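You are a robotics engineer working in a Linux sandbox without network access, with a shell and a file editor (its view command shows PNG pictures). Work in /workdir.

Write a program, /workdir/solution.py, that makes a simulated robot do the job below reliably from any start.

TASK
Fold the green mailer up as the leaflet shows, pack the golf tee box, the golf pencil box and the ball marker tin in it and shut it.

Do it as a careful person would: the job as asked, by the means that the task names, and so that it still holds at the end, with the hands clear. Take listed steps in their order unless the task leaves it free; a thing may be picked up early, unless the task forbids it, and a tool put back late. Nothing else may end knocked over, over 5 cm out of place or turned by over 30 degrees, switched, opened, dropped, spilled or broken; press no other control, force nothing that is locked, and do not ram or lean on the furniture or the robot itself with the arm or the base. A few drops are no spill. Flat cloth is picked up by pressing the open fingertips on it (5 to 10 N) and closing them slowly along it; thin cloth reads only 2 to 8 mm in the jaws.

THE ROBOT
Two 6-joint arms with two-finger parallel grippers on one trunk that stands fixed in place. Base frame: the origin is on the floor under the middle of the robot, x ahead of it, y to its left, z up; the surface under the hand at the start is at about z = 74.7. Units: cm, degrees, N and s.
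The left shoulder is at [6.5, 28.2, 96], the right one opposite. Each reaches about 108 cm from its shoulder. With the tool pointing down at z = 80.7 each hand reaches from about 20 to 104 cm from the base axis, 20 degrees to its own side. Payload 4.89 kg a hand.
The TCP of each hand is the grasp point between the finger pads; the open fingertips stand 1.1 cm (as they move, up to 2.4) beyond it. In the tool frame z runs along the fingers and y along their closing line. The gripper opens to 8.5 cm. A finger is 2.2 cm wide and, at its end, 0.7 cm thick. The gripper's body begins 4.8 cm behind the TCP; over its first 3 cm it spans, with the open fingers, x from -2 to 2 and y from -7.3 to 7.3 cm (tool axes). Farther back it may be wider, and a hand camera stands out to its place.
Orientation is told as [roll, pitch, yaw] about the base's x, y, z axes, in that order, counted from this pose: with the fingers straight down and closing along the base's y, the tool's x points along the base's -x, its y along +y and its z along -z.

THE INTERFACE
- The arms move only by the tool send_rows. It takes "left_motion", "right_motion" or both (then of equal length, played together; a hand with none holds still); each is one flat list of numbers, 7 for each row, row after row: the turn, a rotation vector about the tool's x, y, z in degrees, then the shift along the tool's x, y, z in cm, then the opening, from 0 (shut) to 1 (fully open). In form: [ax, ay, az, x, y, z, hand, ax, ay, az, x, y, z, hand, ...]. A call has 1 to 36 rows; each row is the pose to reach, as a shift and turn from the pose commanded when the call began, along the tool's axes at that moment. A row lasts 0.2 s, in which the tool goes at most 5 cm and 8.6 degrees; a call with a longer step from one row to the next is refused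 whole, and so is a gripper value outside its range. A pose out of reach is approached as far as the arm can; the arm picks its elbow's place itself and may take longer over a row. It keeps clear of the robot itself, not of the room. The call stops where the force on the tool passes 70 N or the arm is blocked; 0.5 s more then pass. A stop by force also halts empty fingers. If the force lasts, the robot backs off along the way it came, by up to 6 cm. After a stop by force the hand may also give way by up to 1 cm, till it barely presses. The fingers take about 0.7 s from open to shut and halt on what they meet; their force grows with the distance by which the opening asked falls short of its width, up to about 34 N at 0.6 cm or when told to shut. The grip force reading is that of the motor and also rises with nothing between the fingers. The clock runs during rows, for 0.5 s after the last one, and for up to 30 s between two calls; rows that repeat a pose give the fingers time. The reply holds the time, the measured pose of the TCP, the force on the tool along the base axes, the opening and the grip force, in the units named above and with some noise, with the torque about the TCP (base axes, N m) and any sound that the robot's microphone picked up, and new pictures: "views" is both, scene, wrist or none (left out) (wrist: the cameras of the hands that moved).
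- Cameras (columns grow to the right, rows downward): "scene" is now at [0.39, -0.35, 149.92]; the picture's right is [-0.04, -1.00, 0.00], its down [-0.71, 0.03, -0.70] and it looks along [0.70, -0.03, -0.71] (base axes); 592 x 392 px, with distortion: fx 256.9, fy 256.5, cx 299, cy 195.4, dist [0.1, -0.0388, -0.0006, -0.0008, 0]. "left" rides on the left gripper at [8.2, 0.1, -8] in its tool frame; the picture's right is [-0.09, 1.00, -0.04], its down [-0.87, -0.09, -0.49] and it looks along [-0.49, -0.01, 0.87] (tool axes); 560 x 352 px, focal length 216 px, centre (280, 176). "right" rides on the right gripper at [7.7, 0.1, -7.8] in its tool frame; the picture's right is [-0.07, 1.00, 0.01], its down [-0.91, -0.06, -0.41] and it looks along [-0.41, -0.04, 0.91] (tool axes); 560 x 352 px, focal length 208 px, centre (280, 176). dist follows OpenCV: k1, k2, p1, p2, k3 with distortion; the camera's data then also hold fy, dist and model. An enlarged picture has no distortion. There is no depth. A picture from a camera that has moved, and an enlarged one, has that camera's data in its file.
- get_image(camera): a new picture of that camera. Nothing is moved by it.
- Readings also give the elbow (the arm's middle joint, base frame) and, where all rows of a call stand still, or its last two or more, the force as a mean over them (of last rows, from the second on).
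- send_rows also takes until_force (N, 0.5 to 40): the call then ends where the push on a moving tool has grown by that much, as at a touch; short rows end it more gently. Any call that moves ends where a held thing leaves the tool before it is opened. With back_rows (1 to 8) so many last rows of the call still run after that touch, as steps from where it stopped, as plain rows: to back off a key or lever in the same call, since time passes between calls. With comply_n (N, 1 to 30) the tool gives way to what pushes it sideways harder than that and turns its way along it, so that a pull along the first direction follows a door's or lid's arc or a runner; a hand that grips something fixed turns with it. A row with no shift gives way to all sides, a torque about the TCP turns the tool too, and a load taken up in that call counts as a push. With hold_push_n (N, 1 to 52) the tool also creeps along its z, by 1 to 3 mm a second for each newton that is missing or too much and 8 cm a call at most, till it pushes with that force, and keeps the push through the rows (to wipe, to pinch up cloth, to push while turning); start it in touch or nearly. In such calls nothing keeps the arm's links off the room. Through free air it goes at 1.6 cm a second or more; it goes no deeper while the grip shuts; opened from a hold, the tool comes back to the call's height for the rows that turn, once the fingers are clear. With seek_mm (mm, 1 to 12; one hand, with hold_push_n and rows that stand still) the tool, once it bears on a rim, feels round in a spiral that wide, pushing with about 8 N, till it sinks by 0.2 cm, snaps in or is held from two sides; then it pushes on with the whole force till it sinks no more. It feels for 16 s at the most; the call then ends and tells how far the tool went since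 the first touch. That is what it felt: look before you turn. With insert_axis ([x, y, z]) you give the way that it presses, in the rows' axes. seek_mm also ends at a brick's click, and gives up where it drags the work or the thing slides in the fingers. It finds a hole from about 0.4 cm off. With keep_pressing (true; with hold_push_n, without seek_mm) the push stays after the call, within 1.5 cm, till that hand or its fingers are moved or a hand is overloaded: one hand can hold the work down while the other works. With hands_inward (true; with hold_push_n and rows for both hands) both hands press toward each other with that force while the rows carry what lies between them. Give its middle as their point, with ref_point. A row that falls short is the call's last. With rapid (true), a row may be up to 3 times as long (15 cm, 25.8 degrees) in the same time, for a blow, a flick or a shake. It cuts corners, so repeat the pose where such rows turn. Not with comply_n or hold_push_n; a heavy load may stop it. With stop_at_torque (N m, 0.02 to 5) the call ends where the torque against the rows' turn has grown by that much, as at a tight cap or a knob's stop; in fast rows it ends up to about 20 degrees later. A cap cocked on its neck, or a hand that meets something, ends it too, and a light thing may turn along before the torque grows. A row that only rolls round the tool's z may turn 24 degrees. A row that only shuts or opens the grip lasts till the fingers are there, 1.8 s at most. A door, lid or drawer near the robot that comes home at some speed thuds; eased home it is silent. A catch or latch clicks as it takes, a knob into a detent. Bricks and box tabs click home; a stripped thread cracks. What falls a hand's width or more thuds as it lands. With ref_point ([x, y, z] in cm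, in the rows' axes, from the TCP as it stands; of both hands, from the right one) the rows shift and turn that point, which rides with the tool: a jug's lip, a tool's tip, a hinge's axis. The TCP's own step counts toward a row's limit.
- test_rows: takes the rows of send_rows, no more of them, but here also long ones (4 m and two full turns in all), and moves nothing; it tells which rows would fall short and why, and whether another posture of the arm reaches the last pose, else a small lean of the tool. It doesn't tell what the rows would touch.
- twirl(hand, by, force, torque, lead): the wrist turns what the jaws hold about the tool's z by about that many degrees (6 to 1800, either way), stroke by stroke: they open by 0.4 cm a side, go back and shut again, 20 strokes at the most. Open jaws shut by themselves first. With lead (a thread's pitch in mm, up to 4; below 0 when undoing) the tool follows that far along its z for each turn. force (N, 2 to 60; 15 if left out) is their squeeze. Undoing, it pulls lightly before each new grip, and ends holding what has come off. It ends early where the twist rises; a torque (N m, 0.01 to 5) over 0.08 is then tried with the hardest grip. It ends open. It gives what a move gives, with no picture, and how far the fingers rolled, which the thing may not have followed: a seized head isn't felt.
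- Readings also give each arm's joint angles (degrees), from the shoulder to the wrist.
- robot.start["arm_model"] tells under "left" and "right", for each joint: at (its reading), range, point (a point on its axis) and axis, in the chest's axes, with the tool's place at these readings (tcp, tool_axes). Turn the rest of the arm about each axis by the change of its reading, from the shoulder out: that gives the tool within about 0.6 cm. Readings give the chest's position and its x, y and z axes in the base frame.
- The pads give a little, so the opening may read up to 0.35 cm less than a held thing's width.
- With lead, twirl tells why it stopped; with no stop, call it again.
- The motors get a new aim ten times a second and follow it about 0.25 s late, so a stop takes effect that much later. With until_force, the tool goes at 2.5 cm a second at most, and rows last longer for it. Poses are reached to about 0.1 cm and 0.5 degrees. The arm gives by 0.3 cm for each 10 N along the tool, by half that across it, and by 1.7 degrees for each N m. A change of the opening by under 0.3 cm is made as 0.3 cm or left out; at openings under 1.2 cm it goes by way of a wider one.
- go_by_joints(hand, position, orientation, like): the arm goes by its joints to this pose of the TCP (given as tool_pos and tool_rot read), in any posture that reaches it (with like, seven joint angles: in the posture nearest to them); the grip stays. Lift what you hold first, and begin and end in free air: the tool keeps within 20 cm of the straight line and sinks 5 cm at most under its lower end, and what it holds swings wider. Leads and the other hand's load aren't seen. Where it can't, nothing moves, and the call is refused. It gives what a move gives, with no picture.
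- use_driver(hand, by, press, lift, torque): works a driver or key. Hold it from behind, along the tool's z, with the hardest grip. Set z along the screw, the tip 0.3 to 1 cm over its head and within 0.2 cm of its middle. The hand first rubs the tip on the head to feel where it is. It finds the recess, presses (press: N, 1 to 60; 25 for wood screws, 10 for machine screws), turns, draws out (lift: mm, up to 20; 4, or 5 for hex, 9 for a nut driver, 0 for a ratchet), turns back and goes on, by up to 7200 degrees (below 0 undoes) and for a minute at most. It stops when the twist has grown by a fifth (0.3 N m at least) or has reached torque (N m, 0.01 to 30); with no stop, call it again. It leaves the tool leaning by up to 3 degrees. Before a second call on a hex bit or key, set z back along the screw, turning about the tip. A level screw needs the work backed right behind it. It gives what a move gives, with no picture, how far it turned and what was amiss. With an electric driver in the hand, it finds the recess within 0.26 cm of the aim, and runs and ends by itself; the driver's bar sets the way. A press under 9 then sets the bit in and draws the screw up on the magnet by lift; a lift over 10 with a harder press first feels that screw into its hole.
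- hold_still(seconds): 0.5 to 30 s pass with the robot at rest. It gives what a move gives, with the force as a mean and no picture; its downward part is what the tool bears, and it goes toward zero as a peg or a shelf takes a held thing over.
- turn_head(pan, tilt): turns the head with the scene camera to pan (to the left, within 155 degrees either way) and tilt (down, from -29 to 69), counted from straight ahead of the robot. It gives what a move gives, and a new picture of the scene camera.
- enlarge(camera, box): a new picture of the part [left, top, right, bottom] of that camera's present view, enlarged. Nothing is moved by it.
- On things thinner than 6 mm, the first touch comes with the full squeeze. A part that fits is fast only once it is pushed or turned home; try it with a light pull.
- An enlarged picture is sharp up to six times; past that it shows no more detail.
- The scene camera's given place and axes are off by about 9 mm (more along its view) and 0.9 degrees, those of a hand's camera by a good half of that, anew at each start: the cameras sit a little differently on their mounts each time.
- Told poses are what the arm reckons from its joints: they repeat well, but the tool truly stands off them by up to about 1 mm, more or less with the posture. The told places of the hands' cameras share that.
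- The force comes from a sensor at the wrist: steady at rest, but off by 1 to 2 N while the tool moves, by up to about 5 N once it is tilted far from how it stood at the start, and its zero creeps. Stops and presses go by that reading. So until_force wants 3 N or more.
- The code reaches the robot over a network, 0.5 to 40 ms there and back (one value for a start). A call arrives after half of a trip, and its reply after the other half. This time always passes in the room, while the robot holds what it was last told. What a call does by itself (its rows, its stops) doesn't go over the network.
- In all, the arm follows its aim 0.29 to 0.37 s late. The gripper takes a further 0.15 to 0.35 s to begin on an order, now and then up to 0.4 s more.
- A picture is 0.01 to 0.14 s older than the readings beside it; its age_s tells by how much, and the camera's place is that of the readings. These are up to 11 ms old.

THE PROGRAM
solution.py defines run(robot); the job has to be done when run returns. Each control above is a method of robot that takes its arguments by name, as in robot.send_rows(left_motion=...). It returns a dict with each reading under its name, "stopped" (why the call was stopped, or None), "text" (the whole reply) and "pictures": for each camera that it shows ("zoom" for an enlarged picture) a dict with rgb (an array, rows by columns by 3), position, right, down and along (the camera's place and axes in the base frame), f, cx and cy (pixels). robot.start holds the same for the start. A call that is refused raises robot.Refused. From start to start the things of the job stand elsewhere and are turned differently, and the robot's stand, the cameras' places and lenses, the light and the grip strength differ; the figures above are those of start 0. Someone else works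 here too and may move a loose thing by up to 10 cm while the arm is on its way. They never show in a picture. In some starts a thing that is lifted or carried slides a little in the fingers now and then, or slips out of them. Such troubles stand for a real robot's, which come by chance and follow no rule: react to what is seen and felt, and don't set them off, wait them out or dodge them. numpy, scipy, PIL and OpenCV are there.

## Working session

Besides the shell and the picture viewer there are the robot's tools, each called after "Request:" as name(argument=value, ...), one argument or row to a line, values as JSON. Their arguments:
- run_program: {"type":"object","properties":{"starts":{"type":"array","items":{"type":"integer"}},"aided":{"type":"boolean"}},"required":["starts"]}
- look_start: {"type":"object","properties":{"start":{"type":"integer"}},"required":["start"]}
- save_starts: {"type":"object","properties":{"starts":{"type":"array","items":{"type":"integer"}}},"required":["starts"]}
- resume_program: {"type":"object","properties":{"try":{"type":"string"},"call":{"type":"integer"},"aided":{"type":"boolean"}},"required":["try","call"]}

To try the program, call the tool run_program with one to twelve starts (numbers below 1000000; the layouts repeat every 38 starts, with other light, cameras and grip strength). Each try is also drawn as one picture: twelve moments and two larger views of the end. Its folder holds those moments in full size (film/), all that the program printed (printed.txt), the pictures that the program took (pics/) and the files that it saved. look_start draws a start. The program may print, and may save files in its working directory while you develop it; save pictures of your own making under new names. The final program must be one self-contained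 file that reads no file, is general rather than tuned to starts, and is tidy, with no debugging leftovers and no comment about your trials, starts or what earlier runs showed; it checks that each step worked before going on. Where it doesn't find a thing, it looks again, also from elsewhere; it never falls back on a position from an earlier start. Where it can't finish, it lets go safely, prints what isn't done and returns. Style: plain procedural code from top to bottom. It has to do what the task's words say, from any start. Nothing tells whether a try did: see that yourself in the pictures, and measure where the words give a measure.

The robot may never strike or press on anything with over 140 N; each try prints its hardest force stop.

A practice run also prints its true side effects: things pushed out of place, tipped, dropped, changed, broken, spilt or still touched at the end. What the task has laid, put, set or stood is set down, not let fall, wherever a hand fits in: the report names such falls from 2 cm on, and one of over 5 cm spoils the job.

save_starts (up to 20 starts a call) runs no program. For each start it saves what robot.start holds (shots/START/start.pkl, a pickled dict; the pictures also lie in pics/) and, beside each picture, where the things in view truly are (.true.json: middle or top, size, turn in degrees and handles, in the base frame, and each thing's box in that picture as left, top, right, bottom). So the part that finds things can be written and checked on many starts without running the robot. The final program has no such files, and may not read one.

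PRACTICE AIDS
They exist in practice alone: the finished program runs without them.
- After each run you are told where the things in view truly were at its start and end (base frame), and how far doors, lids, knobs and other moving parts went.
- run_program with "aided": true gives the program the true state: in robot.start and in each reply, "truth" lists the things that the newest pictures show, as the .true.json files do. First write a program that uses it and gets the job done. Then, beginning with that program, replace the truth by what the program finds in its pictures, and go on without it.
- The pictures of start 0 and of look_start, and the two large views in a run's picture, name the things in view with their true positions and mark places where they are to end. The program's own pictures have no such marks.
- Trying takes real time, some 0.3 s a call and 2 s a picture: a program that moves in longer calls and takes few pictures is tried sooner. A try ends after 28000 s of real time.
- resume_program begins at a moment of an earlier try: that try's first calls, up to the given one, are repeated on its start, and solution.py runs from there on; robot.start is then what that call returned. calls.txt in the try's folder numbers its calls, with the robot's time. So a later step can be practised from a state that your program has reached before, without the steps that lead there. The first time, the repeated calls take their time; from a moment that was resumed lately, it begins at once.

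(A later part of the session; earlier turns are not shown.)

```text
truly, parts that move: green mailer right back ear turns from 90 (shut) to 0 (open) degrees: 0 at the start, -42.2 to 145.4 on the way, 89.5 at the end; green mailer right lid wing turns from 90 (shut) to 0 (open) degrees: 0 at the start, 0 to 152.5 on the way, 90.7 at the end; green mailer back wall turns from 90 (shut) to 0 (open) degrees: -0 at the start, -0 to 151.6 on the way, 91 at the end; green mailer lid turns from 90 (shut) to 0 (open) degrees: -0 at the start, -5.8 to 91.4 on the way, 91.3 at the end; green mailer right outer wall turns from 90 (shut) to 0 (open) degrees: -0 at the start, -0 to 90.3 on the way, 89.6 at the end; green mailer right wall top turns from 90 (shut) to 0 (open) degrees: 0 at the start, 0 to 98.4 on the way, 92.8 at the end; green mailer right inner wall turns from 90 (shut) to 0 (open) degrees: 0 at the start, 0 to 110.7 on the way, 86.6 at the end; green mailer tuck flap turns from 90 (shut) to 0 (open) degrees: -0 at the start, -10.5 to 122.3 on the way, 88.3 at the end

start 24123: the program ran to its end; ended at 441 s after 169 calls; force stops 0; side effects: gift right side is still touched; gift right inner is still touched; gift does not stay where it was left; picture: runs/064_start24123/film.png
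truly, at the start (base frame, cm): green mailer middle [52.2, 24.6, 74.5], turned -109.0 degrees; golf tee box middle [45.6, -9.2, 75.7], turned 25.0 degrees; green mailer inside top [52.6, 24.4, 74.6], turned -109.0 degrees; golf pencil box middle [45.0, -17.4, 75.6], turned 177.0 degrees; ball marker tin middle [44.9, -24.1, 75.5], turned 101.0 degrees; green mailer left outer wall middle [56.3, 36.4, 74.5], turned to -0.0 degrees (shut 90.0, open 0.0); green mailer back wall middle [61.0, 21.5, 74.5], turned to -0.0 degrees (shut 90.0, open 0.0); green mailer front wall middle [43.4, 27.6, 74.5], turned to 0.0 degrees (shut 90.0, open 0.0); green mailer left back ear middle [64.5, 31.9, 74.5], turned to 0.0 degrees (shut 90.0, open 0.0); green mailer left front ear middle [47.2, 38.0, 74.5], turned to -0.0 degrees (shut 90.0, open 0.0); green mailer left wall top middle [57.6, 40.1, 74.5], turned to 0.0 degrees (shut 90.0, open 0.0); green mailer left inner wall middle [58.9, 43.8, 74.5], turned to 0.0 degrees (shut 90.0, open 0.0); gift tray middle [45.0, -17.4, 74.8], turned 176.0 degrees; green mailer right outer wall middle [48.1, 12.8, 74.5], turned to -0.0 degrees (shut 90.0, open 0.0); green mailer right back ear middle [57.2, 11.1, 74.5], turned to 0.0 degrees (shut 90.0, open 0.0); green mailer right front ear middle [39.9, 17.2, 74.5], turned to -0.0 degrees (shut 90.0, open 0.0)
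truly, at the end (base frame, cm): green mailer middle [78.4, -4.3, 84.2], turned -49.0 degrees; golf tee box middle [45.6, -9.2, 75.7], turned 25.0 degrees; green mailer inside top [78.6, -4.0, 84.2], turned -49.0 degrees; golf pencil box middle [45.0, -17.4, 75.6], turned 177.0 degrees; ball marker tin middle [44.9, -24.1, 75.5], turned 101.0 degrees; green mailer right wall top middle [82.8, -7.8, 94.5], turned to 68.6 degrees (shut 90.0, open 0.0); green mailer right outer wall middle [83.3, -9.3, 91.0], turned to 85.2 degrees (shut 90.0, open 0.0); green mailer right back ear middle [85.7, -6.7, 90.4], turned to 88.7 degrees (shut 90.0, open 0.0); green mailer right inner wall middle [81.0, -6.1, 91.6], turned to 57.6 degrees (shut 90.0, open 0.0); green mailer right front ear middle [80.2, -10.9, 91.3], turned to 88.7 degrees (shut 90.0, open 0.0); green mailer right lid wing middle [88.3, -2.5, 98.8], turned to 0.2 degrees (shut 90.0, open 0.0); green mailer back wall middle [82.6, 0.7, 86.7], turned to 84.4 degrees (shut 90.0, open 0.0); green mailer lid middle [82.0, 4.8, 94.8], turned to -0.1 degrees (shut 90.0, open 0.0); green mailer front wall middle [73.1, -6.5, 88.2], turned to 84.4 degrees (shut 90.0, open 0.0); green mailer tuck flap middle [81.5, 8.7, 102.7], turned to 0.7 degrees (shut 90.0, open 0.0); green mailer left back ear middle [75.4, 5.3, 83.7], turned to 85.2 degrees (shut 90.0, open 0.0)
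truly, parts that move: green mailer left outer wall turns from 90 (shut) to 0 (open) degrees: -0 at the start, -0.5 to 5.6 on the way, 0.5 at the end; green mailer back wall turns from 90 (shut) to 0 (open) degrees: -0 at the start, -0 to 151.6 on the way, 84.4 at the end; green mailer front wall turns from 90 (shut) to 0 (open) degrees: 0 at the start, 0 to 141.1 on the way, 84.4 at the end; green mailer left back ear turns from 90 (shut) to 0 (open) degrees: 0 at the start, -42.3 to 145 on the way, 85.2 at the end; green mailer left front ear turns from 90 (shut) to 0 (open) degrees: -0 at the start, -12.5 to 150.2 on the way, 88.1 at the end; green mailer left wall top turns from 90 (shut) to 0 (open) degrees: 0 at the start, 0 to 2.5 on the way, 1 at the end; green mailer left inner wall turns from 90 (shut) to 0 (open) degrees: 0 at the start, 0 to 1.1 on the way, 1.1 at the end; green mailer right outer wall turns from 90 (shut) to 0 (open) degrees: -0 at the start, -0 to 90.3 on the way, 85.2 at the end
lock the right side: the walls and ears are not between the fingers
Not finished: the mailer was not found again

start 28319: the program ran to its end; ended at 848 s after 356 calls; force stops 0; side effects: none; picture: runs/064_start28319/film.png
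truly, at the start (base frame, cm): green mailer middle [38.0, 20.6, 74.5], turned -105.0 degrees; golf tee box middle [53.9, -13.8, 75.6], turned -68.0 degrees; green mailer inside top [38.4, 20.5, 74.6], turned -105.0 degrees; golf pencil box middle [44.9, -14.6, 75.5], turned -138.0 degrees; ball marker tin middle [34.6, -20.0, 75.5], turned -8.0 degrees; green mailer left lid wing middle [58.5, 25.8, 74.5], turned to 0.0 degrees (shut 90.0, open 0.0); mailer leaflet middle [84.0, 17.8, 87.6], turned -109.0 degrees; green mailer left back ear middle [49.7, 28.8, 74.5], turned to 0.0 degrees (shut 90.0, open 0.0); green mailer tuck flap middle [64.2, 13.4, 74.5], turned to -0.0 degrees (shut 90.0, open 0.0); green mailer lid middle [55.8, 15.7, 74.5], turned to -0.0 degrees (shut 90.0, open 0.0); green mailer back wall middle [47.0, 18.1, 74.5], turned to -0.0 degrees (shut 90.0, open 0.0); green mailer left wall top middle [42.3, 36.5, 74.5], turned to 0.0 degrees (shut 90.0, open 0.0); green mailer left inner wall middle [43.4, 40.2, 74.5], turned to 0.0 degrees (shut 90.0, open 0.0); green mailer left outer wall middle [41.3, 32.6, 74.5], turned to -0.0 degrees (shut 90.0, open 0.0); green mailer right lid wing middle [53.0, 5.7, 74.5], turned to 0.0 degrees (shut 90.0, open 0.0); gift tray middle [43.7, -16.1, 74.8], turned 105.0 degrees
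truly, at the end (base frame, cm): green mailer middle [53.5, 13.7, 74.5], turned -91.0 degrees; green mailer inside top [53.9, 13.7, 74.6], turned -91.0 degrees; green mailer right wall top middle [53.3, 5.2, 81.8], turned to 93.0 degrees (shut 90.0, open 0.0); green mailer left wall top middle [53.7, 22.2, 81.8], turned to 89.6 degrees (shut 90.0, open 0.0); green mailer right lid wing middle [53.5, 6.0, 78.8], turned to 90.3 degrees (shut 90.0, open 0.0); green mailer right outer wall middle [53.2, 4.8, 78.2], turned to 89.6 degrees (shut 90.0, open 0.0); green mailer left lid wing middle [53.8, 21.4, 78.8], turned to 89.2 degrees (shut 90.0, open 0.0); green mailer left outer wall middle [53.7, 22.5, 78.2], turned to 89.6 degrees (shut 90.0, open 0.0); green mailer right inner wall middle [53.3, 5.5, 78.2], turned to 86.4 degrees (shut 90.0, open 0.0); green mailer right front ear middle [50.1, 5.2, 78.0], turned to 89.5 degrees (shut 90.0, open 0.0); green mailer left inner wall middle [53.6, 21.8, 78.2], turned to 89.8 degrees (shut 90.0, open 0.0); green mailer left front ear middle [50.5, 22.3, 78.0], turned to 89.5 degrees (shut 90.0, open 0.0); green mailer left back ear middle [56.7, 22.1, 77.9], turned to 89.5 degrees (shut 90.0, open 0.0); green mailer lid middle [53.5, 13.7, 81.5], turned to 91.4 degrees (shut 90.0, open 0.0); gift tray middle [43.7, -16.1, 74.8], turned 105.0 degrees; green mailer back wall middle [59.0, 13.5, 78.1], turned to 91.0 degrees (shut 90.0, open 0.0)
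truly, parts that move: green mailer left lid wing turns from 90 (shut) to 0 (open) degrees: 0 at the start, 0 to 148 on the way, 89.2 at the end; green mailer left back ear turns from 90 (shut) to 0 (open) degrees: 0 at the start, -38.9 to 140.2 on the way, 89.5 at the end; green mailer tuck flap turns from 90 (shut) to 0 (open) degrees: -0 at the start, -10.4 to 121 on the way, 88.3 at the end; green mailer lid turns from 90 (shut) to 0 (open) degrees: -0 at the start, -4.9 to 91.4 on the way, 91.4 at the end; green mailer back wall turns from 90 (shut) to 0 (open) degrees: -0 at the start, -0 to 150.7 on the way, 91 at the end; green mailer left wall top turns from 90 (shut) to 0 (open) degrees: 0 at the start, 0 to 98 on the way, 89.6 at the end; green mailer left inner wall turns from 90 (shut) to 0 (open) degrees: 0 at the start, 0 to 109.9 on the way, 89.8 at the end; green mailer left outer wall turns from 90 (shut) to 0 (open) degrees: -0 at the start, -1.1 to 90.1 on the way, 89.6 at the end

start 32551: the program ran to its end; ended at 854 s after 366 calls; force stops 0; side effects: none; picture: runs/064_start32551/film.png
truly, at the start (base frame, cm): green mailer middle [51.0, 20.1, 75.0], turned -65.0 degrees; golf tee box middle [74.5, -21.5, 76.2], turned -136.0 degrees; green mailer inside top [51.4, 20.3, 75.2], turned -65.0 degrees; golf pencil box middle [71.9, -11.4, 76.1], turned -164.0 degrees; ball marker tin middle [66.7, -6.8, 76.2], turned -98.0 degrees; green mailer left lid wing middle [63.2, 37.4, 75.0], turned to 0.0 degrees (shut 90.0, open 0.0); green mailer left back ear middle [54.6, 34.0, 75.0], turned to 0.0 degrees (shut 90.0, open 0.0); green mailer lid middle [67.7, 28.1, 75.0], turned to -0.0 degrees (shut 90.0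, open 0.0); green mailer back wall middle [59.4, 24.1, 75.0], turned to -0.0 degrees (shut 90.0, open 0.0); green mailer tuck flap middle [75.6, 31.8, 75.0], turned to -0.0 degrees (shut 90.0, open 0.0); green mailer left outer wall middle [45.6, 31.4, 75.0], turned to -0.0 degrees (shut 90.0, open 0.0); gift tray middle [71.6, -13.6, 75.4], turned 20.0 degrees; green mailer left wall top middle [43.9, 35.0, 75.0], turned to 0.0 degrees (shut 90.0, open 0.0); green mailer left inner wall middle [42.2, 38.6, 75.0], turned to 0.0 degrees (shut 90.0, open 0.0); green mailer right lid wing middle [72.1, 18.6, 75.0], turned to 0.0 degrees (shut 90.0, open 0.0); green mailer right inner wall middle [59.8, 1.7, 75.0], turned to 0.0 degrees (shut 90.0, open 0.0)
truly, at the end (base frame, cm): green mailer middle [64.4, 20.0, 75.0], turned -85.0 degrees; green mailer inside top [64.8, 20.0, 75.2], turned -85.0 degrees; green mailer right wall top middle [65.1, 11.5, 82.4], turned to 86.1 degrees (shut 90.0, open 0.0); green mailer left wall top middle [63.7, 28.5, 82.3], turned to 93.7 degrees (shut 90.0, open 0.0); green mailer right lid wing middle [65.3, 12.3, 79.4], turned to 89.5 degrees (shut 90.0, open 0.0); green mailer right outer wall middle [65.2, 11.2, 78.7], turned to 89.6 degrees (shut 90.0, open 0.0); green mailer left lid wing middle [64.0, 27.7, 79.4], turned to 89.2 degrees (shut 90.0, open 0.0); green mailer left outer wall middle [63.7, 28.8, 78.7], turned to 89.6 degrees (shut 90.0, open 0.0); green mailer right inner wall middle [65.1, 11.9, 78.8], turned to 93.3 degrees (shut 90.0, open 0.0); green mailer right front ear middle [62.0, 11.3, 78.6], turned to 89.5 degrees (shut 90.0, open 0.0); green mailer left inner wall middle [63.8, 28.1, 78.7], turned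 to 85.8 degrees (shut 90.0, open 0.0); green mailer left front ear middle [60.6, 28.2, 78.6], turned to 89.5 degrees (shut 90.0, open 0.0); green mailer left back ear middle [66.8, 28.7, 78.5], turned to 89.5 degrees (shut 90.0, open 0.0); green mailer lid middle [64.5, 20.0, 82.1], turned to 91.4 degrees (shut 90.0, open 0.0); gift tray middle [72.0, -14.1, 75.4], turned 20.0 degrees; green mailer back wall middle [70.0, 20.5, 78.7], turned to 91.0 degrees (shut 90.0, open 0.0)
truly, parts that move: green mailer left lid wing turns from 90 (shut) to 0 (open) degrees: 0 at the start, 0 to 150.8 on the way, 89.2 at the end; green mailer left back ear turns from 90 (shut) to 0 (open) degrees: 0 at the start, -39.2 to 143 on the way, 89.5 at the end; green mailer lid turns from 90 (shut) to 0 (open) degrees: -0 at the start, -5.2 to 91.4 on the way, 91.4 at the end; green mailer back wall turns from 90 (shut) to 0 (open) degrees: -0 at the start, -0.4 to 150.8 on the way, 91 at the end; green mailer tuck flap turns from 90 (shut) to 0 (open) degrees: -0 at the start, -10.9 to 122.4 on the way, 88.3 at the end; green mailer left outer wall turns from 90 (shut) to 0 (open) degrees: -0 at the start, -0 to 90.3 on the way, 89.6 at the end; green mailer left wall top turns from 90 (shut) to 0 (open) degrees: 0 at the start, 0 to 98.1 on the way, 93.7 at the end; green mailer left inner wall turns from 90 (shut) to 0 (open) degrees: 0 at the start, 0 to 109.6 on the way, 85.8 at the end

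start 36772: the program ran to its end; ended at 838 s after 353 calls; force stops 0; side effects: none; picture: runs/064_start36772/film.png
truly, at the start (base frame, cm): green mailer middle [43.3, 18.7, 75.0], turned -52.0 degrees; golf tee box middle [49.9, -25.2, 76.2], turned -96.0 degrees; green mailer inside top [43.6, 19.0, 75.2], turned -52.0 degrees; golf pencil box middle [39.9, -23.5, 76.1], turned -116.0 degrees; ball marker tin middle [34.3, -22.3, 76.1], turned -113.0 degrees; gift tray middle [40.4, -24.7, 75.4], turned 89.0 degrees; green mailer right lid wing middle [64.2, 21.9, 75.0], turned to 0.0 degrees (shut 90.0, open 0.0); green mailer lid middle [57.8, 30.1, 75.0], turned to -0.0 degrees (shut 90.0, open 0.0); green mailer tuck flap middle [64.7, 35.6, 75.0], turned to -0.0 degrees (shut 90.0, open 0.0); green mailer back wall middle [50.6, 24.5, 75.0], turned to -0.0 degrees (shut 90.0, open 0.0); green mailer right back ear middle [57.3, 15.7, 75.0], turned to 0.0 degrees (shut 90.0, open 0.0); green mailer left lid wing middle [51.3, 38.3, 75.0], turned to 0.0 degrees (shut 90.0, open 0.0); mailer leaflet middle [83.8, 4.5, 88.1], turned -88.0 degrees; green mailer left back ear middle [43.7, 33.1, 75.0], turned to 0.0 degrees (shut 90.0, open 0.0); green mailer right outer wall middle [51.0, 8.9, 75.0], turned to -0.0 degrees (shut 90.0, open 0.0); green mailer right wall top middle [53.5, 5.8, 75.0], turned to 0.0 degrees (shut 90.0, open 0.0)
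truly, at the end (base frame, cm): green mailer middle [58.1, 16.7, 75.0], turned -90.0 degrees; green mailer inside top [58.5, 16.7, 75.2], turned -90.0 degrees; green mailer right wall top middle [58.1, 8.2, 82.3], turned to 91.2 degrees (shut 90.0, open 0.0); green mailer left wall top middle [58.0, 25.2, 82.3], turned to 93.0 degrees (shut 90.0, open 0.0); green mailer right lid wing middle [58.3, 9.0, 79.4], turned to 89.6 degrees (shut 90.0, open 0.0); green mailer right outer wall middle [58.1, 7.9, 78.7], turned to 89.6 degrees (shut 90.0, open 0.0); green mailer left lid wing middle [58.2, 24.5, 79.4], turned to 89.2 degrees (shut 90.0, open 0.0); green mailer left outer wall middle [58.0, 25.6, 78.7], turned to 89.6 degrees (shut 90.0, open 0.0); green mailer right inner wall middle [58.1, 8.6, 78.7], turned to 88.3 degrees (shut 90.0, open 0.0); green mailer right front ear middle [55.0, 8.2, 78.5], turned to 89.5 degrees (shut 90.0, open 0.0); green mailer left inner wall middle [58.0, 24.9, 78.7], turned to 86.4 degrees (shut 90.0, open 0.0); green mailer left front ear middle [54.9, 25.2, 78.5], turned to 89.5 degrees (shut 90.0, open 0.0); green mailer left back ear middle [61.1, 25.3, 78.5], turned to 89.5 degrees (shut 90.0, open 0.0); green mailer lid middle [58.1, 16.7, 82.1], turned to 91.4 degrees (shut 90.0, open 0.0); mailer leaflet middle [83.8, 4.5, 88.1], turned -88.0 degrees; green mailer back wall middle [63.7, 16.8, 78.7], turned to 91.0 degrees (shut 90.0, open 0.0)
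truly, parts that move: green mailer right lid wing turns from 90 (shut) to 0 (open) degrees: 0 at the start, 0 to 150.9 on the way, 89.6 at the end; green mailer lid turns from 90 (shut) to 0 (open) degrees: -0 at the start, -5.7 to 91.4 on the way, 91.4 at the end; green mailer tuck flap turns from 90 (shut) to 0 (open) degrees: -0 at the start, -5.5 to 122.2 on the way, 88.2 at the end; green mailer back wall turns from 90 (shut) to 0 (open) degrees: -0 at the start, -0.4 to 151.5 on the way, 91 at the end; green mailer right back ear turns from 90 (shut) to 0 (open) degrees: 0 at the start, -42 to 146.1 on the way, 89.5 at the end; green mailer left lid wing turns from 90 (shut) to 0 (open) degrees: 0 at the start, 0 to 150.2 on the way, 89.2 at the end; green mailer left back ear turns from 90 (shut) to 0 (open) degrees: 0 at the start, -42 to 144 on the way, 89.5 at the end; green mailer right outer wall turns from 90 (shut) to 0 (open) degrees: -0 at the start, -0 to 90.3 on the way, 89.6 at the end

start 40994: the program ran to its end; ended at 858 s after 364 calls; force stops 0; side effects: none; picture: runs/064_start40994/film.png
truly, at the start (base frame, cm): green mailer middle [79.5, 28.0, 76.0], turned -105.0 degrees; golf tee box middle [77.9, -11.7, 77.2], turned 57.0 degrees; green mailer inside top [79.9, 27.9, 76.1], turned -105.0 degrees; golf pencil box middle [77.2, -19.8, 77.1], turned 179.0 degrees; ball marker tin middle [81.3, -28.1, 77.1], turned 42.0 degrees; gift tray middle [79.5, -20.1, 76.3], turned 176.0 degrees; green mailer left front ear middle [73.6, 41.0, 76.0], turned to -0.0 degrees (shut 90.0, open 0.0); green mailer front wall middle [70.6, 30.4, 76.0], turned to 0.0 degrees (shut 90.0, open 0.0); green mailer left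 outer wall middle [82.8, 40.0, 76.0], turned to -0.0 degrees (shut 90.0, open 0.0); green mailer left wall top middle [83.9, 43.9, 76.0], turned to 0.0 degrees (shut 90.0, open 0.0); green mailer left inner wall middle [84.9, 47.7, 76.0], turned to 0.0 degrees (shut 90.0, open 0.0); green mailer right front ear middle [67.8, 19.8, 76.0], turned to -0.0 degrees (shut 90.0, open 0.0); green mailer left back ear middle [91.3, 36.2, 76.0], turned to 0.0 degrees (shut 90.0, open 0.0); green mailer right outer wall middle [76.2, 15.9, 76.0], turned to -0.0 degrees (shut 90.0, open 0.0); green mailer back wall middle [88.5, 25.5, 76.0], turned to -0.0 degrees (shut 90.0, open 0.0); green mailer right wall top middle [75.2, 12.1, 76.0], turned to 0.0 degrees (shut 90.0, open 0.0)
truly, at the end (base frame, cm): green mailer middle [66.3, 15.0, 76.0], turned -88.0 degrees; green mailer inside top [66.7, 15.0, 76.1], turned -88.0 degrees; green mailer right wall top middle [66.6, 6.5, 83.2], turned to 94.2 degrees (shut 90.0, open 0.0); green mailer left wall top middle [66.0, 23.5, 83.3], turned to 90.7 degrees (shut 90.0, open 0.0); green mailer right lid wing middle [66.7, 7.3, 80.3], turned to 89.2 degrees (shut 90.0, open 0.0); green mailer left lid wing middle [66.2, 22.7, 80.3], turned to 89.4 degrees (shut 90.0, open 0.0); green mailer right outer wall middle [66.6, 6.1, 79.6], turned to 89.6 degrees (shut 90.0, open 0.0); green mailer left outer wall middle [66.0, 23.8, 79.6], turned to 89.6 degrees (shut 90.0, open 0.0); green mailer left inner wall middle [66.0, 23.1, 79.7], turned to 88.7 degrees (shut 90.0, open 0.0); green mailer right inner wall middle [66.6, 6.9, 79.6], turned to 85.3 degrees (shut 90.0, open 0.0); green mailer right front ear middle [63.4, 6.4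, 79.5], turned to 89.5 degrees (shut 90.0, open 0.0); green mailer left front ear middle [62.8, 23.4, 79.5], turned to 89.5 degrees (shut 90.0, open 0.0); green mailer right back ear middle [69.6, 6.6, 79.4], turned to 89.5 degrees (shut 90.0, open 0.0); green mailer left back ear middle [69.0, 23.6, 79.4], turned to 89.5 degrees (shut 90.0, open 0.0); green mailer lid middle [66.3, 15.0, 83.0], turned to 91.4 degrees (shut 90.0, open 0.0); gift tray middle [79.5, -20.1, 76.3], turned 176.0 degrees
truly, parts that move: green mailer left front ear turns from 90 (shut) to 0 (open) degrees: -0 at the start, -11.1 to 149.7 on the way, 89.5 at the end; green mailer front wall turns from 90 (shut) to 0 (open) degrees: 0 at the start, 0 to 140.5 on the way, 89.3 at the end; green mailer left outer wall turns from 90 (shut) to 0 (open) degrees: -0 at the start, -0.8 to 90.3 on the way, 89.6 at the end; green mailer left wall top turns from 90 (shut) to 0 (open) degrees: 0 at the start, 0 to 98.1 on the way, 90.7 at the end; green mailer left inner wall turns from 90 (shut) to 0 (open) degrees: 0 at the start, 0 to 110 on the way, 88.7 at the end; green mailer right front ear turns from 90 (shut) to 0 (open) degrees: -0 at the start, -11.1 to 148.9 on the way, 89.5 at the end; green mailer left back ear turns from 90 (shut) to 0 (open) degrees: 0 at the start, -39.6 to 143.2 on the way, 89.5 at the end; green mailer right outer wall turns from 90 (shut) to 0 (open) degrees: -0 at the start, -0.1 to 90.3 on the way, 89.6 at the end

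start 45188: the program ran to its end; ended at 908 s after 391 calls; force stops 0; side effects: none; picture: runs/064_start45188/film.png
truly, at the start (base frame, cm): green mailer middle [76.7, 17.2, 75.5], turned -76.0 degrees; golf tee box middle [49.8, -11.9, 76.6], turned -72.0 degrees; green mailer inside top [77.0, 17.3, 75.6], turned -76.0 degrees; golf pencil box middle [55.3, -17.2, 76.6], turned -148.0 degrees; ball marker tin middle [58.0, -22.2, 76.5], turned 0.0 degrees; green mailer left wall top middle [72.6, 33.2, 75.5], turned to 0.0 degrees (shut 90.0, open 0.0); green mailer left outer wall middle [73.6, 29.4, 75.5], turned to -0.0 degrees (shut 90.0, open 0.0); green mailer left inner wall middle [71.7, 37.0, 75.5], turned to 0.0 degrees (shut 90.0, open 0.0); green mailer left front ear middle [65.1, 25.7, 75.5], turned to -0.0 degrees (shut 90.0, open 0.0); green mailer left back ear middle [82.8, 30.2, 75.5], turned to 0.0 degrees (shut 90.0, open 0.0); green mailer front wall middle [67.7, 15.0, 75.5], turned to 0.0 degrees (shut 90.0, open 0.0); green mailer back wall middle [85.7, 19.5, 75.5], turned to -0.0 degrees (shut 90.0, open 0.0); gift tray middle [54.2, -18.2, 75.8], turned -146.0 degrees; green mailer left lid wing middle [91.9, 31.8, 75.5], turned to 0.0 degrees (shut 90.0, open 0.0); green mailer lid middle [94.5, 21.8, 75.5], turned to -0.0 degrees (shut 90.0, open 0.0); green mailer right front ear middle [70.5, 4.3, 75.5], turned to -0.0 degrees (shut 90.0, open 0.0)
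truly, at the end (base frame, cm): green mailer middle [62.5, 14.8, 75.5], turned -90.0 degrees; golf tee box middle [63.1, 19.5, 76.5], turned 178.0 degrees; green mailer inside top [62.9, 14.8, 75.6], turned -90.0 degrees; golf pencil box middle [63.2, 14.3, 76.4], turned 179.0 degrees; ball marker tin middle [65.3, 9.7, 76.4], turned 33.0 degrees; green mailer right wall top middle [62.4, 6.3, 82.8], turned to 85.6 degrees (shut 90.0, open 0.0); green mailer left wall top middle [62.5, 23.3, 82.8], turned to 88.7 degrees (shut 90.0, open 0.0); green mailer right lid wing middle [62.6, 7.1, 79.8], turned to 89.7 degrees (shut 90.0, open 0.0); green mailer right outer wall middle [62.4, 6.0, 79.1], turned to 89.6 degrees (shut 90.0, open 0.0); green mailer left lid wing middle [62.7, 22.5, 79.8], turned to 89.2 degrees (shut 90.0, open 0.0); green mailer left outer wall middle [62.5, 23.7, 79.1], turned to 89.6 degrees (shut 90.0, open 0.0); green mailer right inner wall middle [62.4, 6.7, 79.2], turned to 93.8 degrees (shut 90.0, open 0.0); green mailer left inner wall middle [62.5, 22.9, 79.2], turned to 90.8 degrees (shut 90.0, open 0.0); green mailer right front ear middle [59.2, 6.3, 79.0], turned to 89.5 degrees (shut 90.0, open 0.0); green mailer right back ear middle [65.5, 6.3, 78.9], turned to 89.5 degrees (shut 90.0, open 0.0); green mailer left front ear middle [59.4, 23.3, 79.0], turned to 89.5 degrees (shut 90.0, open 0.0)
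truly, parts that move: green mailer left wall top turns from 90 (shut) to 0 (open) degrees: 0 at the start, 0 to 98.1 on the way, 88.7 at the end; green mailer left outer wall turns from 90 (shut) to 0 (open) degrees: -0 at the start, -0.6 to 90.3 on the way, 89.6 at the end; green mailer left inner wall turns from 90 (shut) to 0 (open) degrees: 0 at the start, -0.1 to 109.6 on the way, 90.8 at the end; green mailer left front ear turns from 90 (shut) to 0 (open) degrees: -0 at the start, -11.1 to 149.1 on the way, 89.5 at the end; green mailer left back ear turns from 90 (shut) to 0 (open) degrees: 0 at the start, -39.5 to 141.7 on the way, 89.5 at the end; green mailer front wall turns from 90 (shut) to 0 (open) degrees: 0 at the start, 0 to 140.5 on the way, 89.3 at the end; green mailer back wall turns from 90 (shut) to 0 (open) degrees: -0 at the start, -0 to 150.9 on the way, 91 at the end; green mailer left lid wing turns from 90 (shut) to 0 (open) degrees: 0 at the start, 0 to 150.3 on the way, 89.2 at the end
pack the ball marker tin: the ball marker tin slipped out of the fingers

start 49057: the program ran to its end; ended at 836 s after 355 calls; force stops 0; side effects: none; picture: runs/064_start49057/film.png
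truly, at the start (base frame, cm): green mailer middle [76.5, 24.1, 75.6], turned -70.0 degrees; golf tee box middle [68.2, -25.6, 76.7], turned -175.0 degrees; green mailer inside top [76.8, 24.2, 75.7], turned -70.0 degrees; golf pencil box middle [69.1, -15.3, 76.6], turned -156.0 degrees; ball marker tin middle [67.5, -7.4, 76.7], turned 109.0 degrees; green mailer left front ear middle [64.1, 31.4, 75.6], turned to -0.0 degrees (shut 90.0, open 0.0); green mailer front wall middle [67.7, 21.0, 75.6], turned to 0.0 degrees (shut 90.0, open 0.0); green mailer left outer wall middle [72.2, 35.9, 75.6], turned to -0.0 degrees (shut 90.0, open 0.0); green mailer left wall top middle [70.9, 39.6, 75.6], turned to 0.0 degrees (shut 90.0, open 0.0); gift tray middle [69.2, -16.6, 76.0], turned 2.0 degrees; green mailer left inner wall middle [69.6, 43.3, 75.6], turned to 0.0 degrees (shut 90.0, open 0.0); green mailer right front ear middle [71.6, 10.6, 75.6], turned to -0.0 degrees (shut 90.0, open 0.0); green mailer left back ear middle [81.4, 37.6, 75.6], turned to 0.0 degrees (shut 90.0, open 0.0); green mailer back wall middle [85.2, 27.3, 75.6], turned to -0.0 degrees (shut 90.0, open 0.0); green mailer right outer wall middle [80.7, 12.3, 75.6], turned to -0.0 degrees (shut 90.0, open 0.0); green mailer right wall top middle [82.0, 8.6, 75.6], turned to 0.0 degrees (shut 90.0, open 0.0)
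truly, at the end (base frame, cm): green mailer middle [65.7, 16.0, 75.6], turned -88.0 degrees; green mailer inside top [66.1, 16.0, 75.7], turned -88.0 degrees; ball marker tin middle [68.5, 11.1, 76.6], turned 36.0 degrees; green mailer right wall top middle [66.0, 7.5, 82.9], turned to 87.4 degrees (shut 90.0, open 0.0); green mailer left wall top middle [65.4, 24.5, 82.9], turned to 88.5 degrees (shut 90.0, open 0.0); green mailer right lid wing middle [66.1, 8.2, 79.9], turned to 89.2 degrees (shut 90.0, open 0.0); green mailer right outer wall middle [66.0, 7.1, 79.3], turned to 89.6 degrees (shut 90.0, open 0.0); green mailer left lid wing middle [65.6, 23.7, 80.0], turned to 89.5 degrees (shut 90.0, open 0.0); green mailer left outer wall middle [65.3, 24.8, 79.3], turned to 89.6 degrees (shut 90.0, open 0.0); green mailer right inner wall middle [66.0, 7.8, 79.3], turned to 92.0 degrees (shut 90.0, open 0.0); green mailer left inner wall middle [65.4, 24.1, 79.3], turned to 90.9 degrees (shut 90.0, open 0.0); green mailer right front ear middle [62.8, 7.4, 79.1], turned to 89.5 degrees (shut 90.0, open 0.0); green mailer left front ear middle [62.2, 24.4, 79.1], turned to 89.5 degrees (shut 90.0, open 0.0); green mailer left back ear middle [68.4, 24.6, 79.1], turned to 89.5 degrees (shut 90.0, open 0.0); gift tray middle [69.2, -16.6, 76.0], turned 2.0 degrees; green mailer lid middle [65.7, 16.0, 82.7], turned to 91.3 degrees (shut 90.0, open 0.0)
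truly, parts that move: green mailer left front ear turns from 90 (shut) to 0 (open) degrees: -0 at the start, -11.9 to 149.7 on the way, 89.5 at the end; green mailer front wall turns from 90 (shut) to 0 (open) degrees: 0 at the start, 0 to 140.9 on the way, 89.3 at the end; green mailer left outer wall turns from 90 (shut) to 0 (open) degrees: -0 at the start, -0.6 to 90.2 on the way, 89.6 at the end; green mailer left wall top turns from 90 (shut) to 0 (open) degrees: 0 at the start, 0 to 98 on the way, 88.5 at the end; green mailer left inner wall turns from 90 (shut) to 0 (open) degrees: 0 at the start, 0 to 109.6 on the way, 90.9 at the end; green mailer right front ear turns from 90 (shut) to 0 (open) degrees: -0 at the start, -11.9 to 147.9 on the way, 89.5 at the end; green mailer left back ear turns from 90 (shut) to 0 (open) degrees: 0 at the start, -39.1 to 143.3 on the way, 89.5 at the end; green mailer back wall turns from 90 (shut) to 0 (open) degrees: -0 at the start, -0 to 150.8 on the way, 91 at the end

start 52858: the program ran to its end; ended at 848 s after 356 calls; force stops 0; side effects: none; picture: runs/064_start52858/film.png
truly, at the start (base frame, cm): green mailer middle [73.6, 21.6, 74.9], turned -120.0 degrees; golf tee box middle [62.7, -15.8, 76.0], turned 47.0 degrees; green mailer inside top [73.9, 21.4, 75.0], turned -120.0 degrees; golf pencil box middle [69.5, -20.5, 76.0], turned -88.0 degrees; ball marker tin middle [78.6, -23.8, 75.9], turned 150.0 degrees; green mailer front wall middle [65.6, 26.2, 74.9], turned to 0.0 degrees (shut 90.0, open 0.0); green mailer right front ear middle [60.2, 16.6, 74.9], turned to -0.0 degrees (shut 90.0, open 0.0); green mailer left front ear middle [71.2, 35.7, 74.9], turned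 to -0.0 degrees (shut 90.0, open 0.0); gift tray middle [69.5, -20.5, 75.2], turned -125.0 degrees; green mailer right outer wall middle [67.4, 10.7, 74.9], turned to -0.0 degrees (shut 90.0, open 0.0); green mailer left outer wall middle [79.8, 32.4, 74.9], turned to -0.0 degrees (shut 90.0, open 0.0); green mailer right wall top middle [65.4, 7.3, 74.9], turned to 0.0 degrees (shut 90.0, open 0.0); green mailer left wall top middle [81.8, 35.9, 74.9], turned to 0.0 degrees (shut 90.0, open 0.0); green mailer back wall middle [81.7, 16.9, 74.9], turned to -0.0 degrees (shut 90.0, open 0.0); green mailer right inner wall middle [63.4, 3.9, 74.9], turned to 0.0 degrees (shut 90.0, open 0.0); green mailer right back ear middle [76.0, 7.4, 74.9], turned to 0.0 degrees (shut 90.0, open 0.0)
truly, at the end (base frame, cm): green mailer middle [62.4, 11.8, 74.9], turned -90.0 degrees; golf tee box middle [63.0, 16.6, 75.9], turned -3.0 degrees; green mailer inside top [62.8, 11.8, 75.0], turned -90.0 degrees; golf pencil box middle [63.0, 11.0, 75.9], turned 179.0 degrees; green mailer right wall top middle [62.3, 3.2, 82.2], turned to 90.4 degrees (shut 90.0, open 0.0); green mailer left wall top middle [62.5, 20.3, 82.2], turned to 91.3 degrees (shut 90.0, open 0.0); green mailer right lid wing middle [62.5, 4.1, 79.2], turned to 89.8 degrees (shut 90.0, open 0.0); green mailer right outer wall middle [62.3, 2.9, 78.6], turned to 89.6 degrees (shut 90.0, open 0.0); green mailer left lid wing middle [62.6, 19.5, 79.3], turned to 89.5 degrees (shut 90.0, open 0.0); green mailer left outer wall middle [62.5, 20.6, 78.6], turned to 89.6 degrees (shut 90.0, open 0.0); green mailer right inner wall middle [62.3, 3.6, 78.6], turned to 89.0 degrees (shut 90.0, open 0.0); green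 mailer left inner wall middle [62.4, 19.9, 78.6], turned to 88.2 degrees (shut 90.0, open 0.0); green mailer right front ear middle [59.2, 3.3, 78.4], turned to 89.5 degrees (shut 90.0, open 0.0); green mailer left front ear middle [59.3, 20.3, 78.4], turned to 89.5 degrees (shut 90.0, open 0.0); green mailer left back ear middle [65.5, 20.3, 78.4], turned to 89.5 degrees (shut 90.0, open 0.0); green mailer lid middle [62.4, 11.8, 82.0], turned to 91.4 degrees (shut 90.0, open 0.0)
truly, parts that move: green mailer front wall turns from 90 (shut) to 0 (open) degrees: 0 at the start, 0 to 140.2 on the way, 89.3 at the end; green mailer right front ear turns from 90 (shut) to 0 (open) degrees: -0 at the start, -10.5 to 151.6 on the way, 89.5 at the end; green mailer left front ear turns from 90 (shut) to 0 (open) degrees: -0 at the start, -10.5 to 149.6 on the way, 89.5 at the end; green mailer right outer wall turns from 90 (shut) to 0 (open) degrees: -0 at the start, -0 to 90.3 on the way, 89.6 at the end; green mailer left outer wall turns from 90 (shut) to 0 (open) degrees: -0 at the start, -0.5 to 90.3 on the way, 89.6 at the end; green mailer right wall top turns from 90 (shut) to 0 (open) degrees: 0 at the start, 0 to 98.1 on the way, 90.4 at the end; green mailer left wall top turns from 90 (shut) to 0 (open) degrees: 0 at the start, 0 to 98 on the way, 91.3 at the end; green mailer back wall turns from 90 (shut) to 0 (open) degrees: -0 at the start, -0 to 151.3 on the way, 91 at the end

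start 56697: the program ran to its end; ended at 795 s after 336 calls; force stops 0; side effects: none; picture: runs/064_start56697/film.png
truly, at the start (base frame, cm): green mailer middle [36.1, 13.9, 76.1], turned -72.0 degrees; golf tee box middle [41.9, -16.2, 77.4], turned 19.0 degrees; green mailer inside top [36.5, 14.0, 76.3], turned -72.0 degrees; golf pencil box middle [43.0, -23.9, 77.1], turned 21.0 degrees; ball marker tin middle [44.3, -32.2, 77.2], turned 31.0 degrees; green mailer lid middle [53.7, 19.5, 76.1], turned to -0.0 degrees (shut 90.0, open 0.0); green mailer back wall middle [45.0, 16.7, 76.1], turned to -0.0 degrees (shut 90.0, open 0.0); green mailer left lid wing middle [50.5, 29.4, 76.1], turned to 0.0 degrees (shut 90.0, open 0.0); green mailer tuck flap middle [62.0, 22.1, 76.1], turned to -0.0 degrees (shut 90.0, open 0.0); green mailer right lid wing middle [56.8, 9.5, 76.1], turned to 0.0 degrees (shut 90.0, open 0.0); green mailer left back ear middle [41.5, 27.2, 76.1], turned to 0.0 degrees (shut 90.0, open 0.0); green mailer right back ear middle [48.1, 6.2, 76.1], turned to -0.0 degrees (shut 90.0, open 0.0); green mailer left outer wall middle [32.3, 25.8, 76.1], turned to -0.0 degrees (shut 90.0, open 0.0); gift tray middle [43.3, -25.3, 76.5], turned 177.0 degrees; green mailer right outer wall middle [39.8, 2.0, 76.1], turned to -0.0 degrees (shut 90.0, open 0.0); green mailer left wall top middle [31.1, 29.6, 76.1], turned to 0.0 degrees (shut 90.0, open 0.0)
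truly, at the end (base frame, cm): green mailer middle [59.5, 16.9, 76.1], turned -90.0 degrees; green mailer inside top [59.9, 16.9, 76.3], turned -90.0 degrees; green mailer left wall top middle [59.5, 25.4, 83.4], turned to 92.1 degrees (shut 90.0, open 0.0); green mailer right wall top middle [59.5, 8.4, 83.4], turned to 93.0 degrees (shut 90.0, open 0.0); green mailer left lid wing middle [59.7, 24.6, 80.5], turned to 89.2 degrees (shut 90.0, open 0.0); green mailer right lid wing middle [59.7, 9.2, 80.5], turned to 89.8 degrees (shut 90.0, open 0.0); green mailer left outer wall middle [59.5, 25.8, 79.8], turned to 89.6 degrees (shut 90.0, open 0.0); green mailer right outer wall middle [59.5, 8.1, 79.8], turned to 89.6 degrees (shut 90.0, open 0.0); green mailer left inner wall middle [59.5, 25.0, 79.8], turned to 87.3 degrees (shut 90.0, open 0.0); green mailer right inner wall middle [59.5, 8.8, 79.8], turned to 86.5 degrees (shut 90.0, open 0.0); green mailer right front ear middle [56.3, 8.4, 79.7], turned to 89.5 degrees (shut 90.0, open 0.0); green mailer left front ear middle [56.3, 25.4, 79.7], turned to 89.5 degrees (shut 90.0, open 0.0); green mailer left back ear middle [62.5, 25.4, 79.6], turned to 89.5 degrees (shut 90.0, open 0.0); green mailer right back ear middle [62.6, 8.4, 79.6], turned to 89.5 degrees (shut 90.0, open 0.0); green mailer lid middle [59.5, 16.9, 83.2], turned to 91.4 degrees (shut 90.0, open 0.0); green mailer back wall middle [65.1, 16.9, 79.8], turned to 91.0 degrees (shut 90.0, open 0.0)
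truly, parts that move: green mailer lid turns from 90 (shut) to 0 (open) degrees: -0 at the start, -4.9 to 91.4 on the way, 91.4 at the end; green mailer back wall turns from 90 (shut) to 0 (open) degrees: -0 at the start, -0 to 152.2 on the way, 91 at the end; green mailer left lid wing turns from 90 (shut) to 0 (open) degrees: 0 at the start, 0 to 151.1 on the way, 89.2 at the end; green mailer tuck flap turns from 90 (shut) to 0 (open) degrees: -0 at the start, -9.4 to 121.1 on the way, 88.3 at the end; green mailer right lid wing turns from 90 (shut) to 0 (open) degrees: 0 at the start, 0 to 151.8 on the way, 89.8 at the end; green mailer left back ear turns from 90 (shut) to 0 (open) degrees: 0 at the start, -44.7 to 144 on the way, 89.5 at the end; green mailer right back ear turns from 90 (shut) to 0 (open) degrees: -0 at the start, -44.7 to 143.8 on the way, 89.5 at the end; green mailer left outer wall turns from 90 (shut) to 0 (open) degrees: -0 at the start, -0.7 to 90.3 on the way, 89.6 at the end
```

View /workdir/runs/064_start24123/film.png

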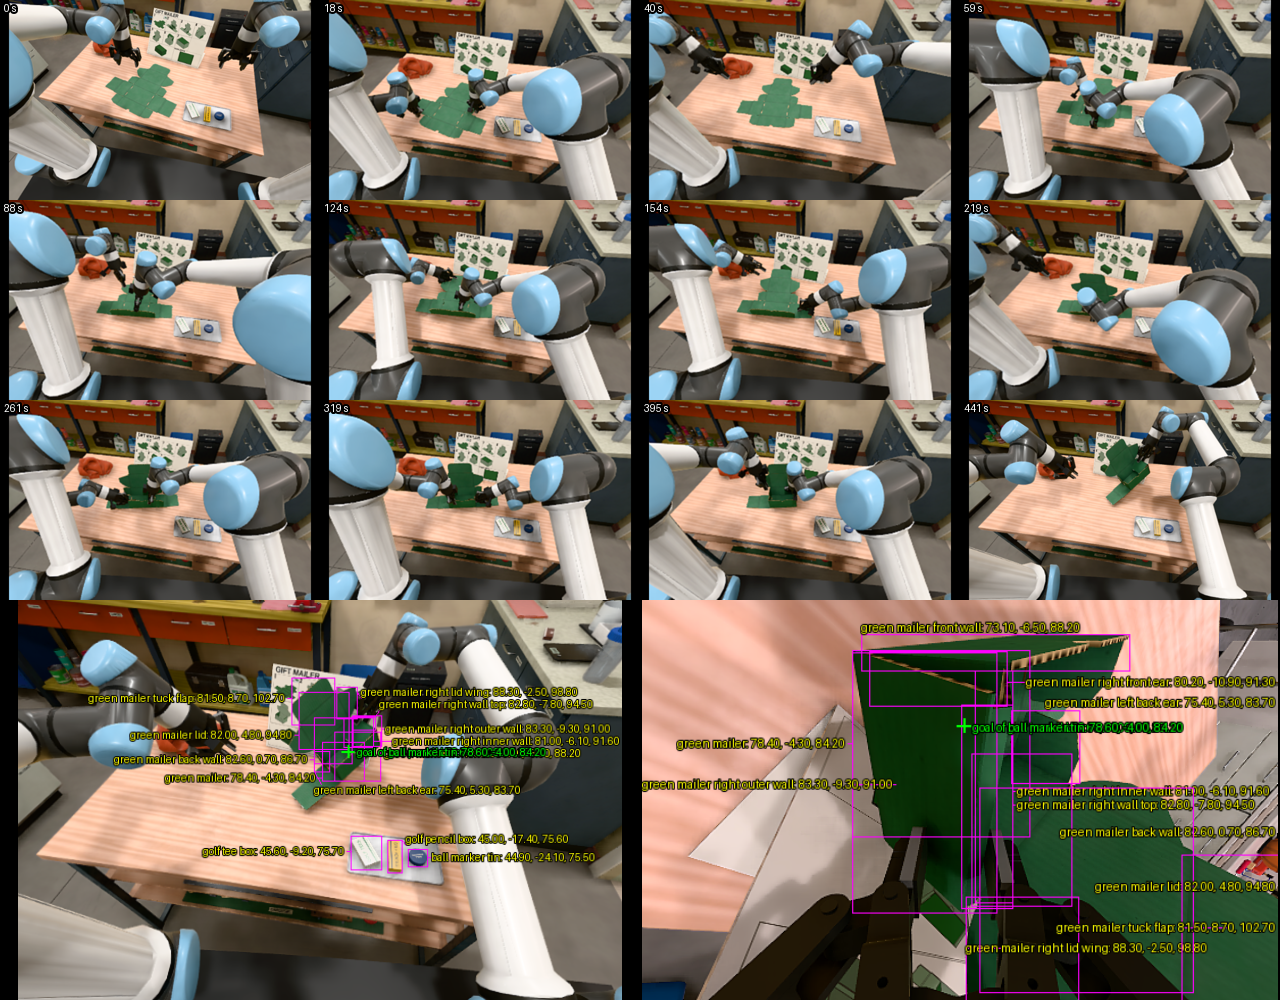

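```bash
cd /workdir && python3 dev/ends.py 064; cat dev/ends.py; sed -n 118,175p runs/064_start24123/calls.txt | cut -c1-200; ls runs/064_start24123 runs/064_start24123/pics | tail -50
```

```text
import sys,glob,os,re,json
import numpy as np
from PIL import Image, ImageDraw
run=sys.argv[1]
ds=sorted(glob.glob('/workdir/runs/%s_start*'%run),key=lambda d:int(d.split('start')[1]))
W,H=300,210
n=len(ds)
sheet=Image.new('RGB',(W*6,H*((n+1)//2)))
for i,d in enumerate(ds):
    ps=sorted(glob.glob(d+'/pics/*_zoom.png'))
    num=[int(os.path.basename(p)[:3]) for p in ps]
    # last lone zoom that is followed by triples only
    lone=[k for k in range(len(ps)) if (k==0 or num[k]-num[k-1]>2) and k+1<len(ps) and num[k+1]-num[k]>2]
    for j,p in enumerate((ps[lone[-1]],ps[-3],ps[-1])):
        im=Image.open(p).convert('RGB'); im.thumbnail((W,H))
        sheet.paste(im,((i%2*3+j)*W,i//2*H))
    ImageDraw.Draw(sheet).text((i%2*3*W+4,i//2*H+4),d.split('_')[-1],fill=(255,255,0))
sheet.save('/workdir/pics/s.png')
118 328.0 s send_rows
119 336.6 s hold_still
120 339.6 s send_rows
121 342.6 s send_rows
122 346.3 s send_rows
123 347.3 s hold_still
124 347.4 s enlarge
125 347.4 s enlarge
126 347.5 s enlarge
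127 354.9 s send_rows
128 358.0 s send_rows
129 360.0 s send_rows
130 361.1 s send_rows
131 363.3 s send_rows
132 365.2 s send_rows
133 366.8 s send_rows
134 368.6 s send_rows
135 370.2 s send_rows
136 371.5 s send_rows
137 372.8 s send_rows
138 374.4 s send_rows
139 377.7 s send_rows
140 381.1 s send_rows
141 384.4 s send_rows
142 387.4 s send_rows
143 390.1 s send_rows
144 391.9 s send_rows
145 394.8 s send_rows
146 396.0 s send_rows
147 398.9 s send_rows
148 402.3 s send_rows
149 403.3 s hold_still
150 403.4 s enlarge
151 403.4 s enlarge
152 403.5 s enlarge
153 409.4 s send_rows
154 410.5 s hold_still
155 410.5 s enlarge
156 410.6 s enlarge
157 410.6 s enlarge
158 416.7 s send_rows
159 417.6 s send_rows
160 418.4 s send_rows
161 419.3 s send_rows
162 420.3 s hold_still
163 420.3 s enlarge
164 420.4 s enlarge
165 420.4 s enlarge
166 426.7 s send_rows
167 434.5 s send_rows
168 438.5 s send_rows
169 441.3 s send_rows
038_zoom.json
038_zoom.png
053_zoom.json
053_zoom.png
054_zoom.json
054_zoom.png
055_zoom.json
055_zoom.png
095_zoom.json
095_zoom.png
096_zoom.json
096_zoom.png
097_zoom.json
097_zoom.png
111_zoom.json
111_zoom.png
112_zoom.json
112_zoom.png
113_zoom.json
113_zoom.png
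132_zoom.json
132_zoom.png
133_zoom.json
133_zoom.png
134_zoom.json
134_zoom.png
153_zoom.json
153_zoom.png
154_zoom.json
154_zoom.png
155_zoom.json
155_zoom.png
182_zoom.json
182_zoom.png
183_zoom.json
183_zoom.png
184_zoom.json
184_zoom.png
187_zoom.json
187_zoom.png
188_zoom.json
188_zoom.png
189_zoom.json
189_zoom.png
196_zoom.json
196_zoom.png
197_zoom.json
197_zoom.png
198_zoom.json
198_zoom.png
```

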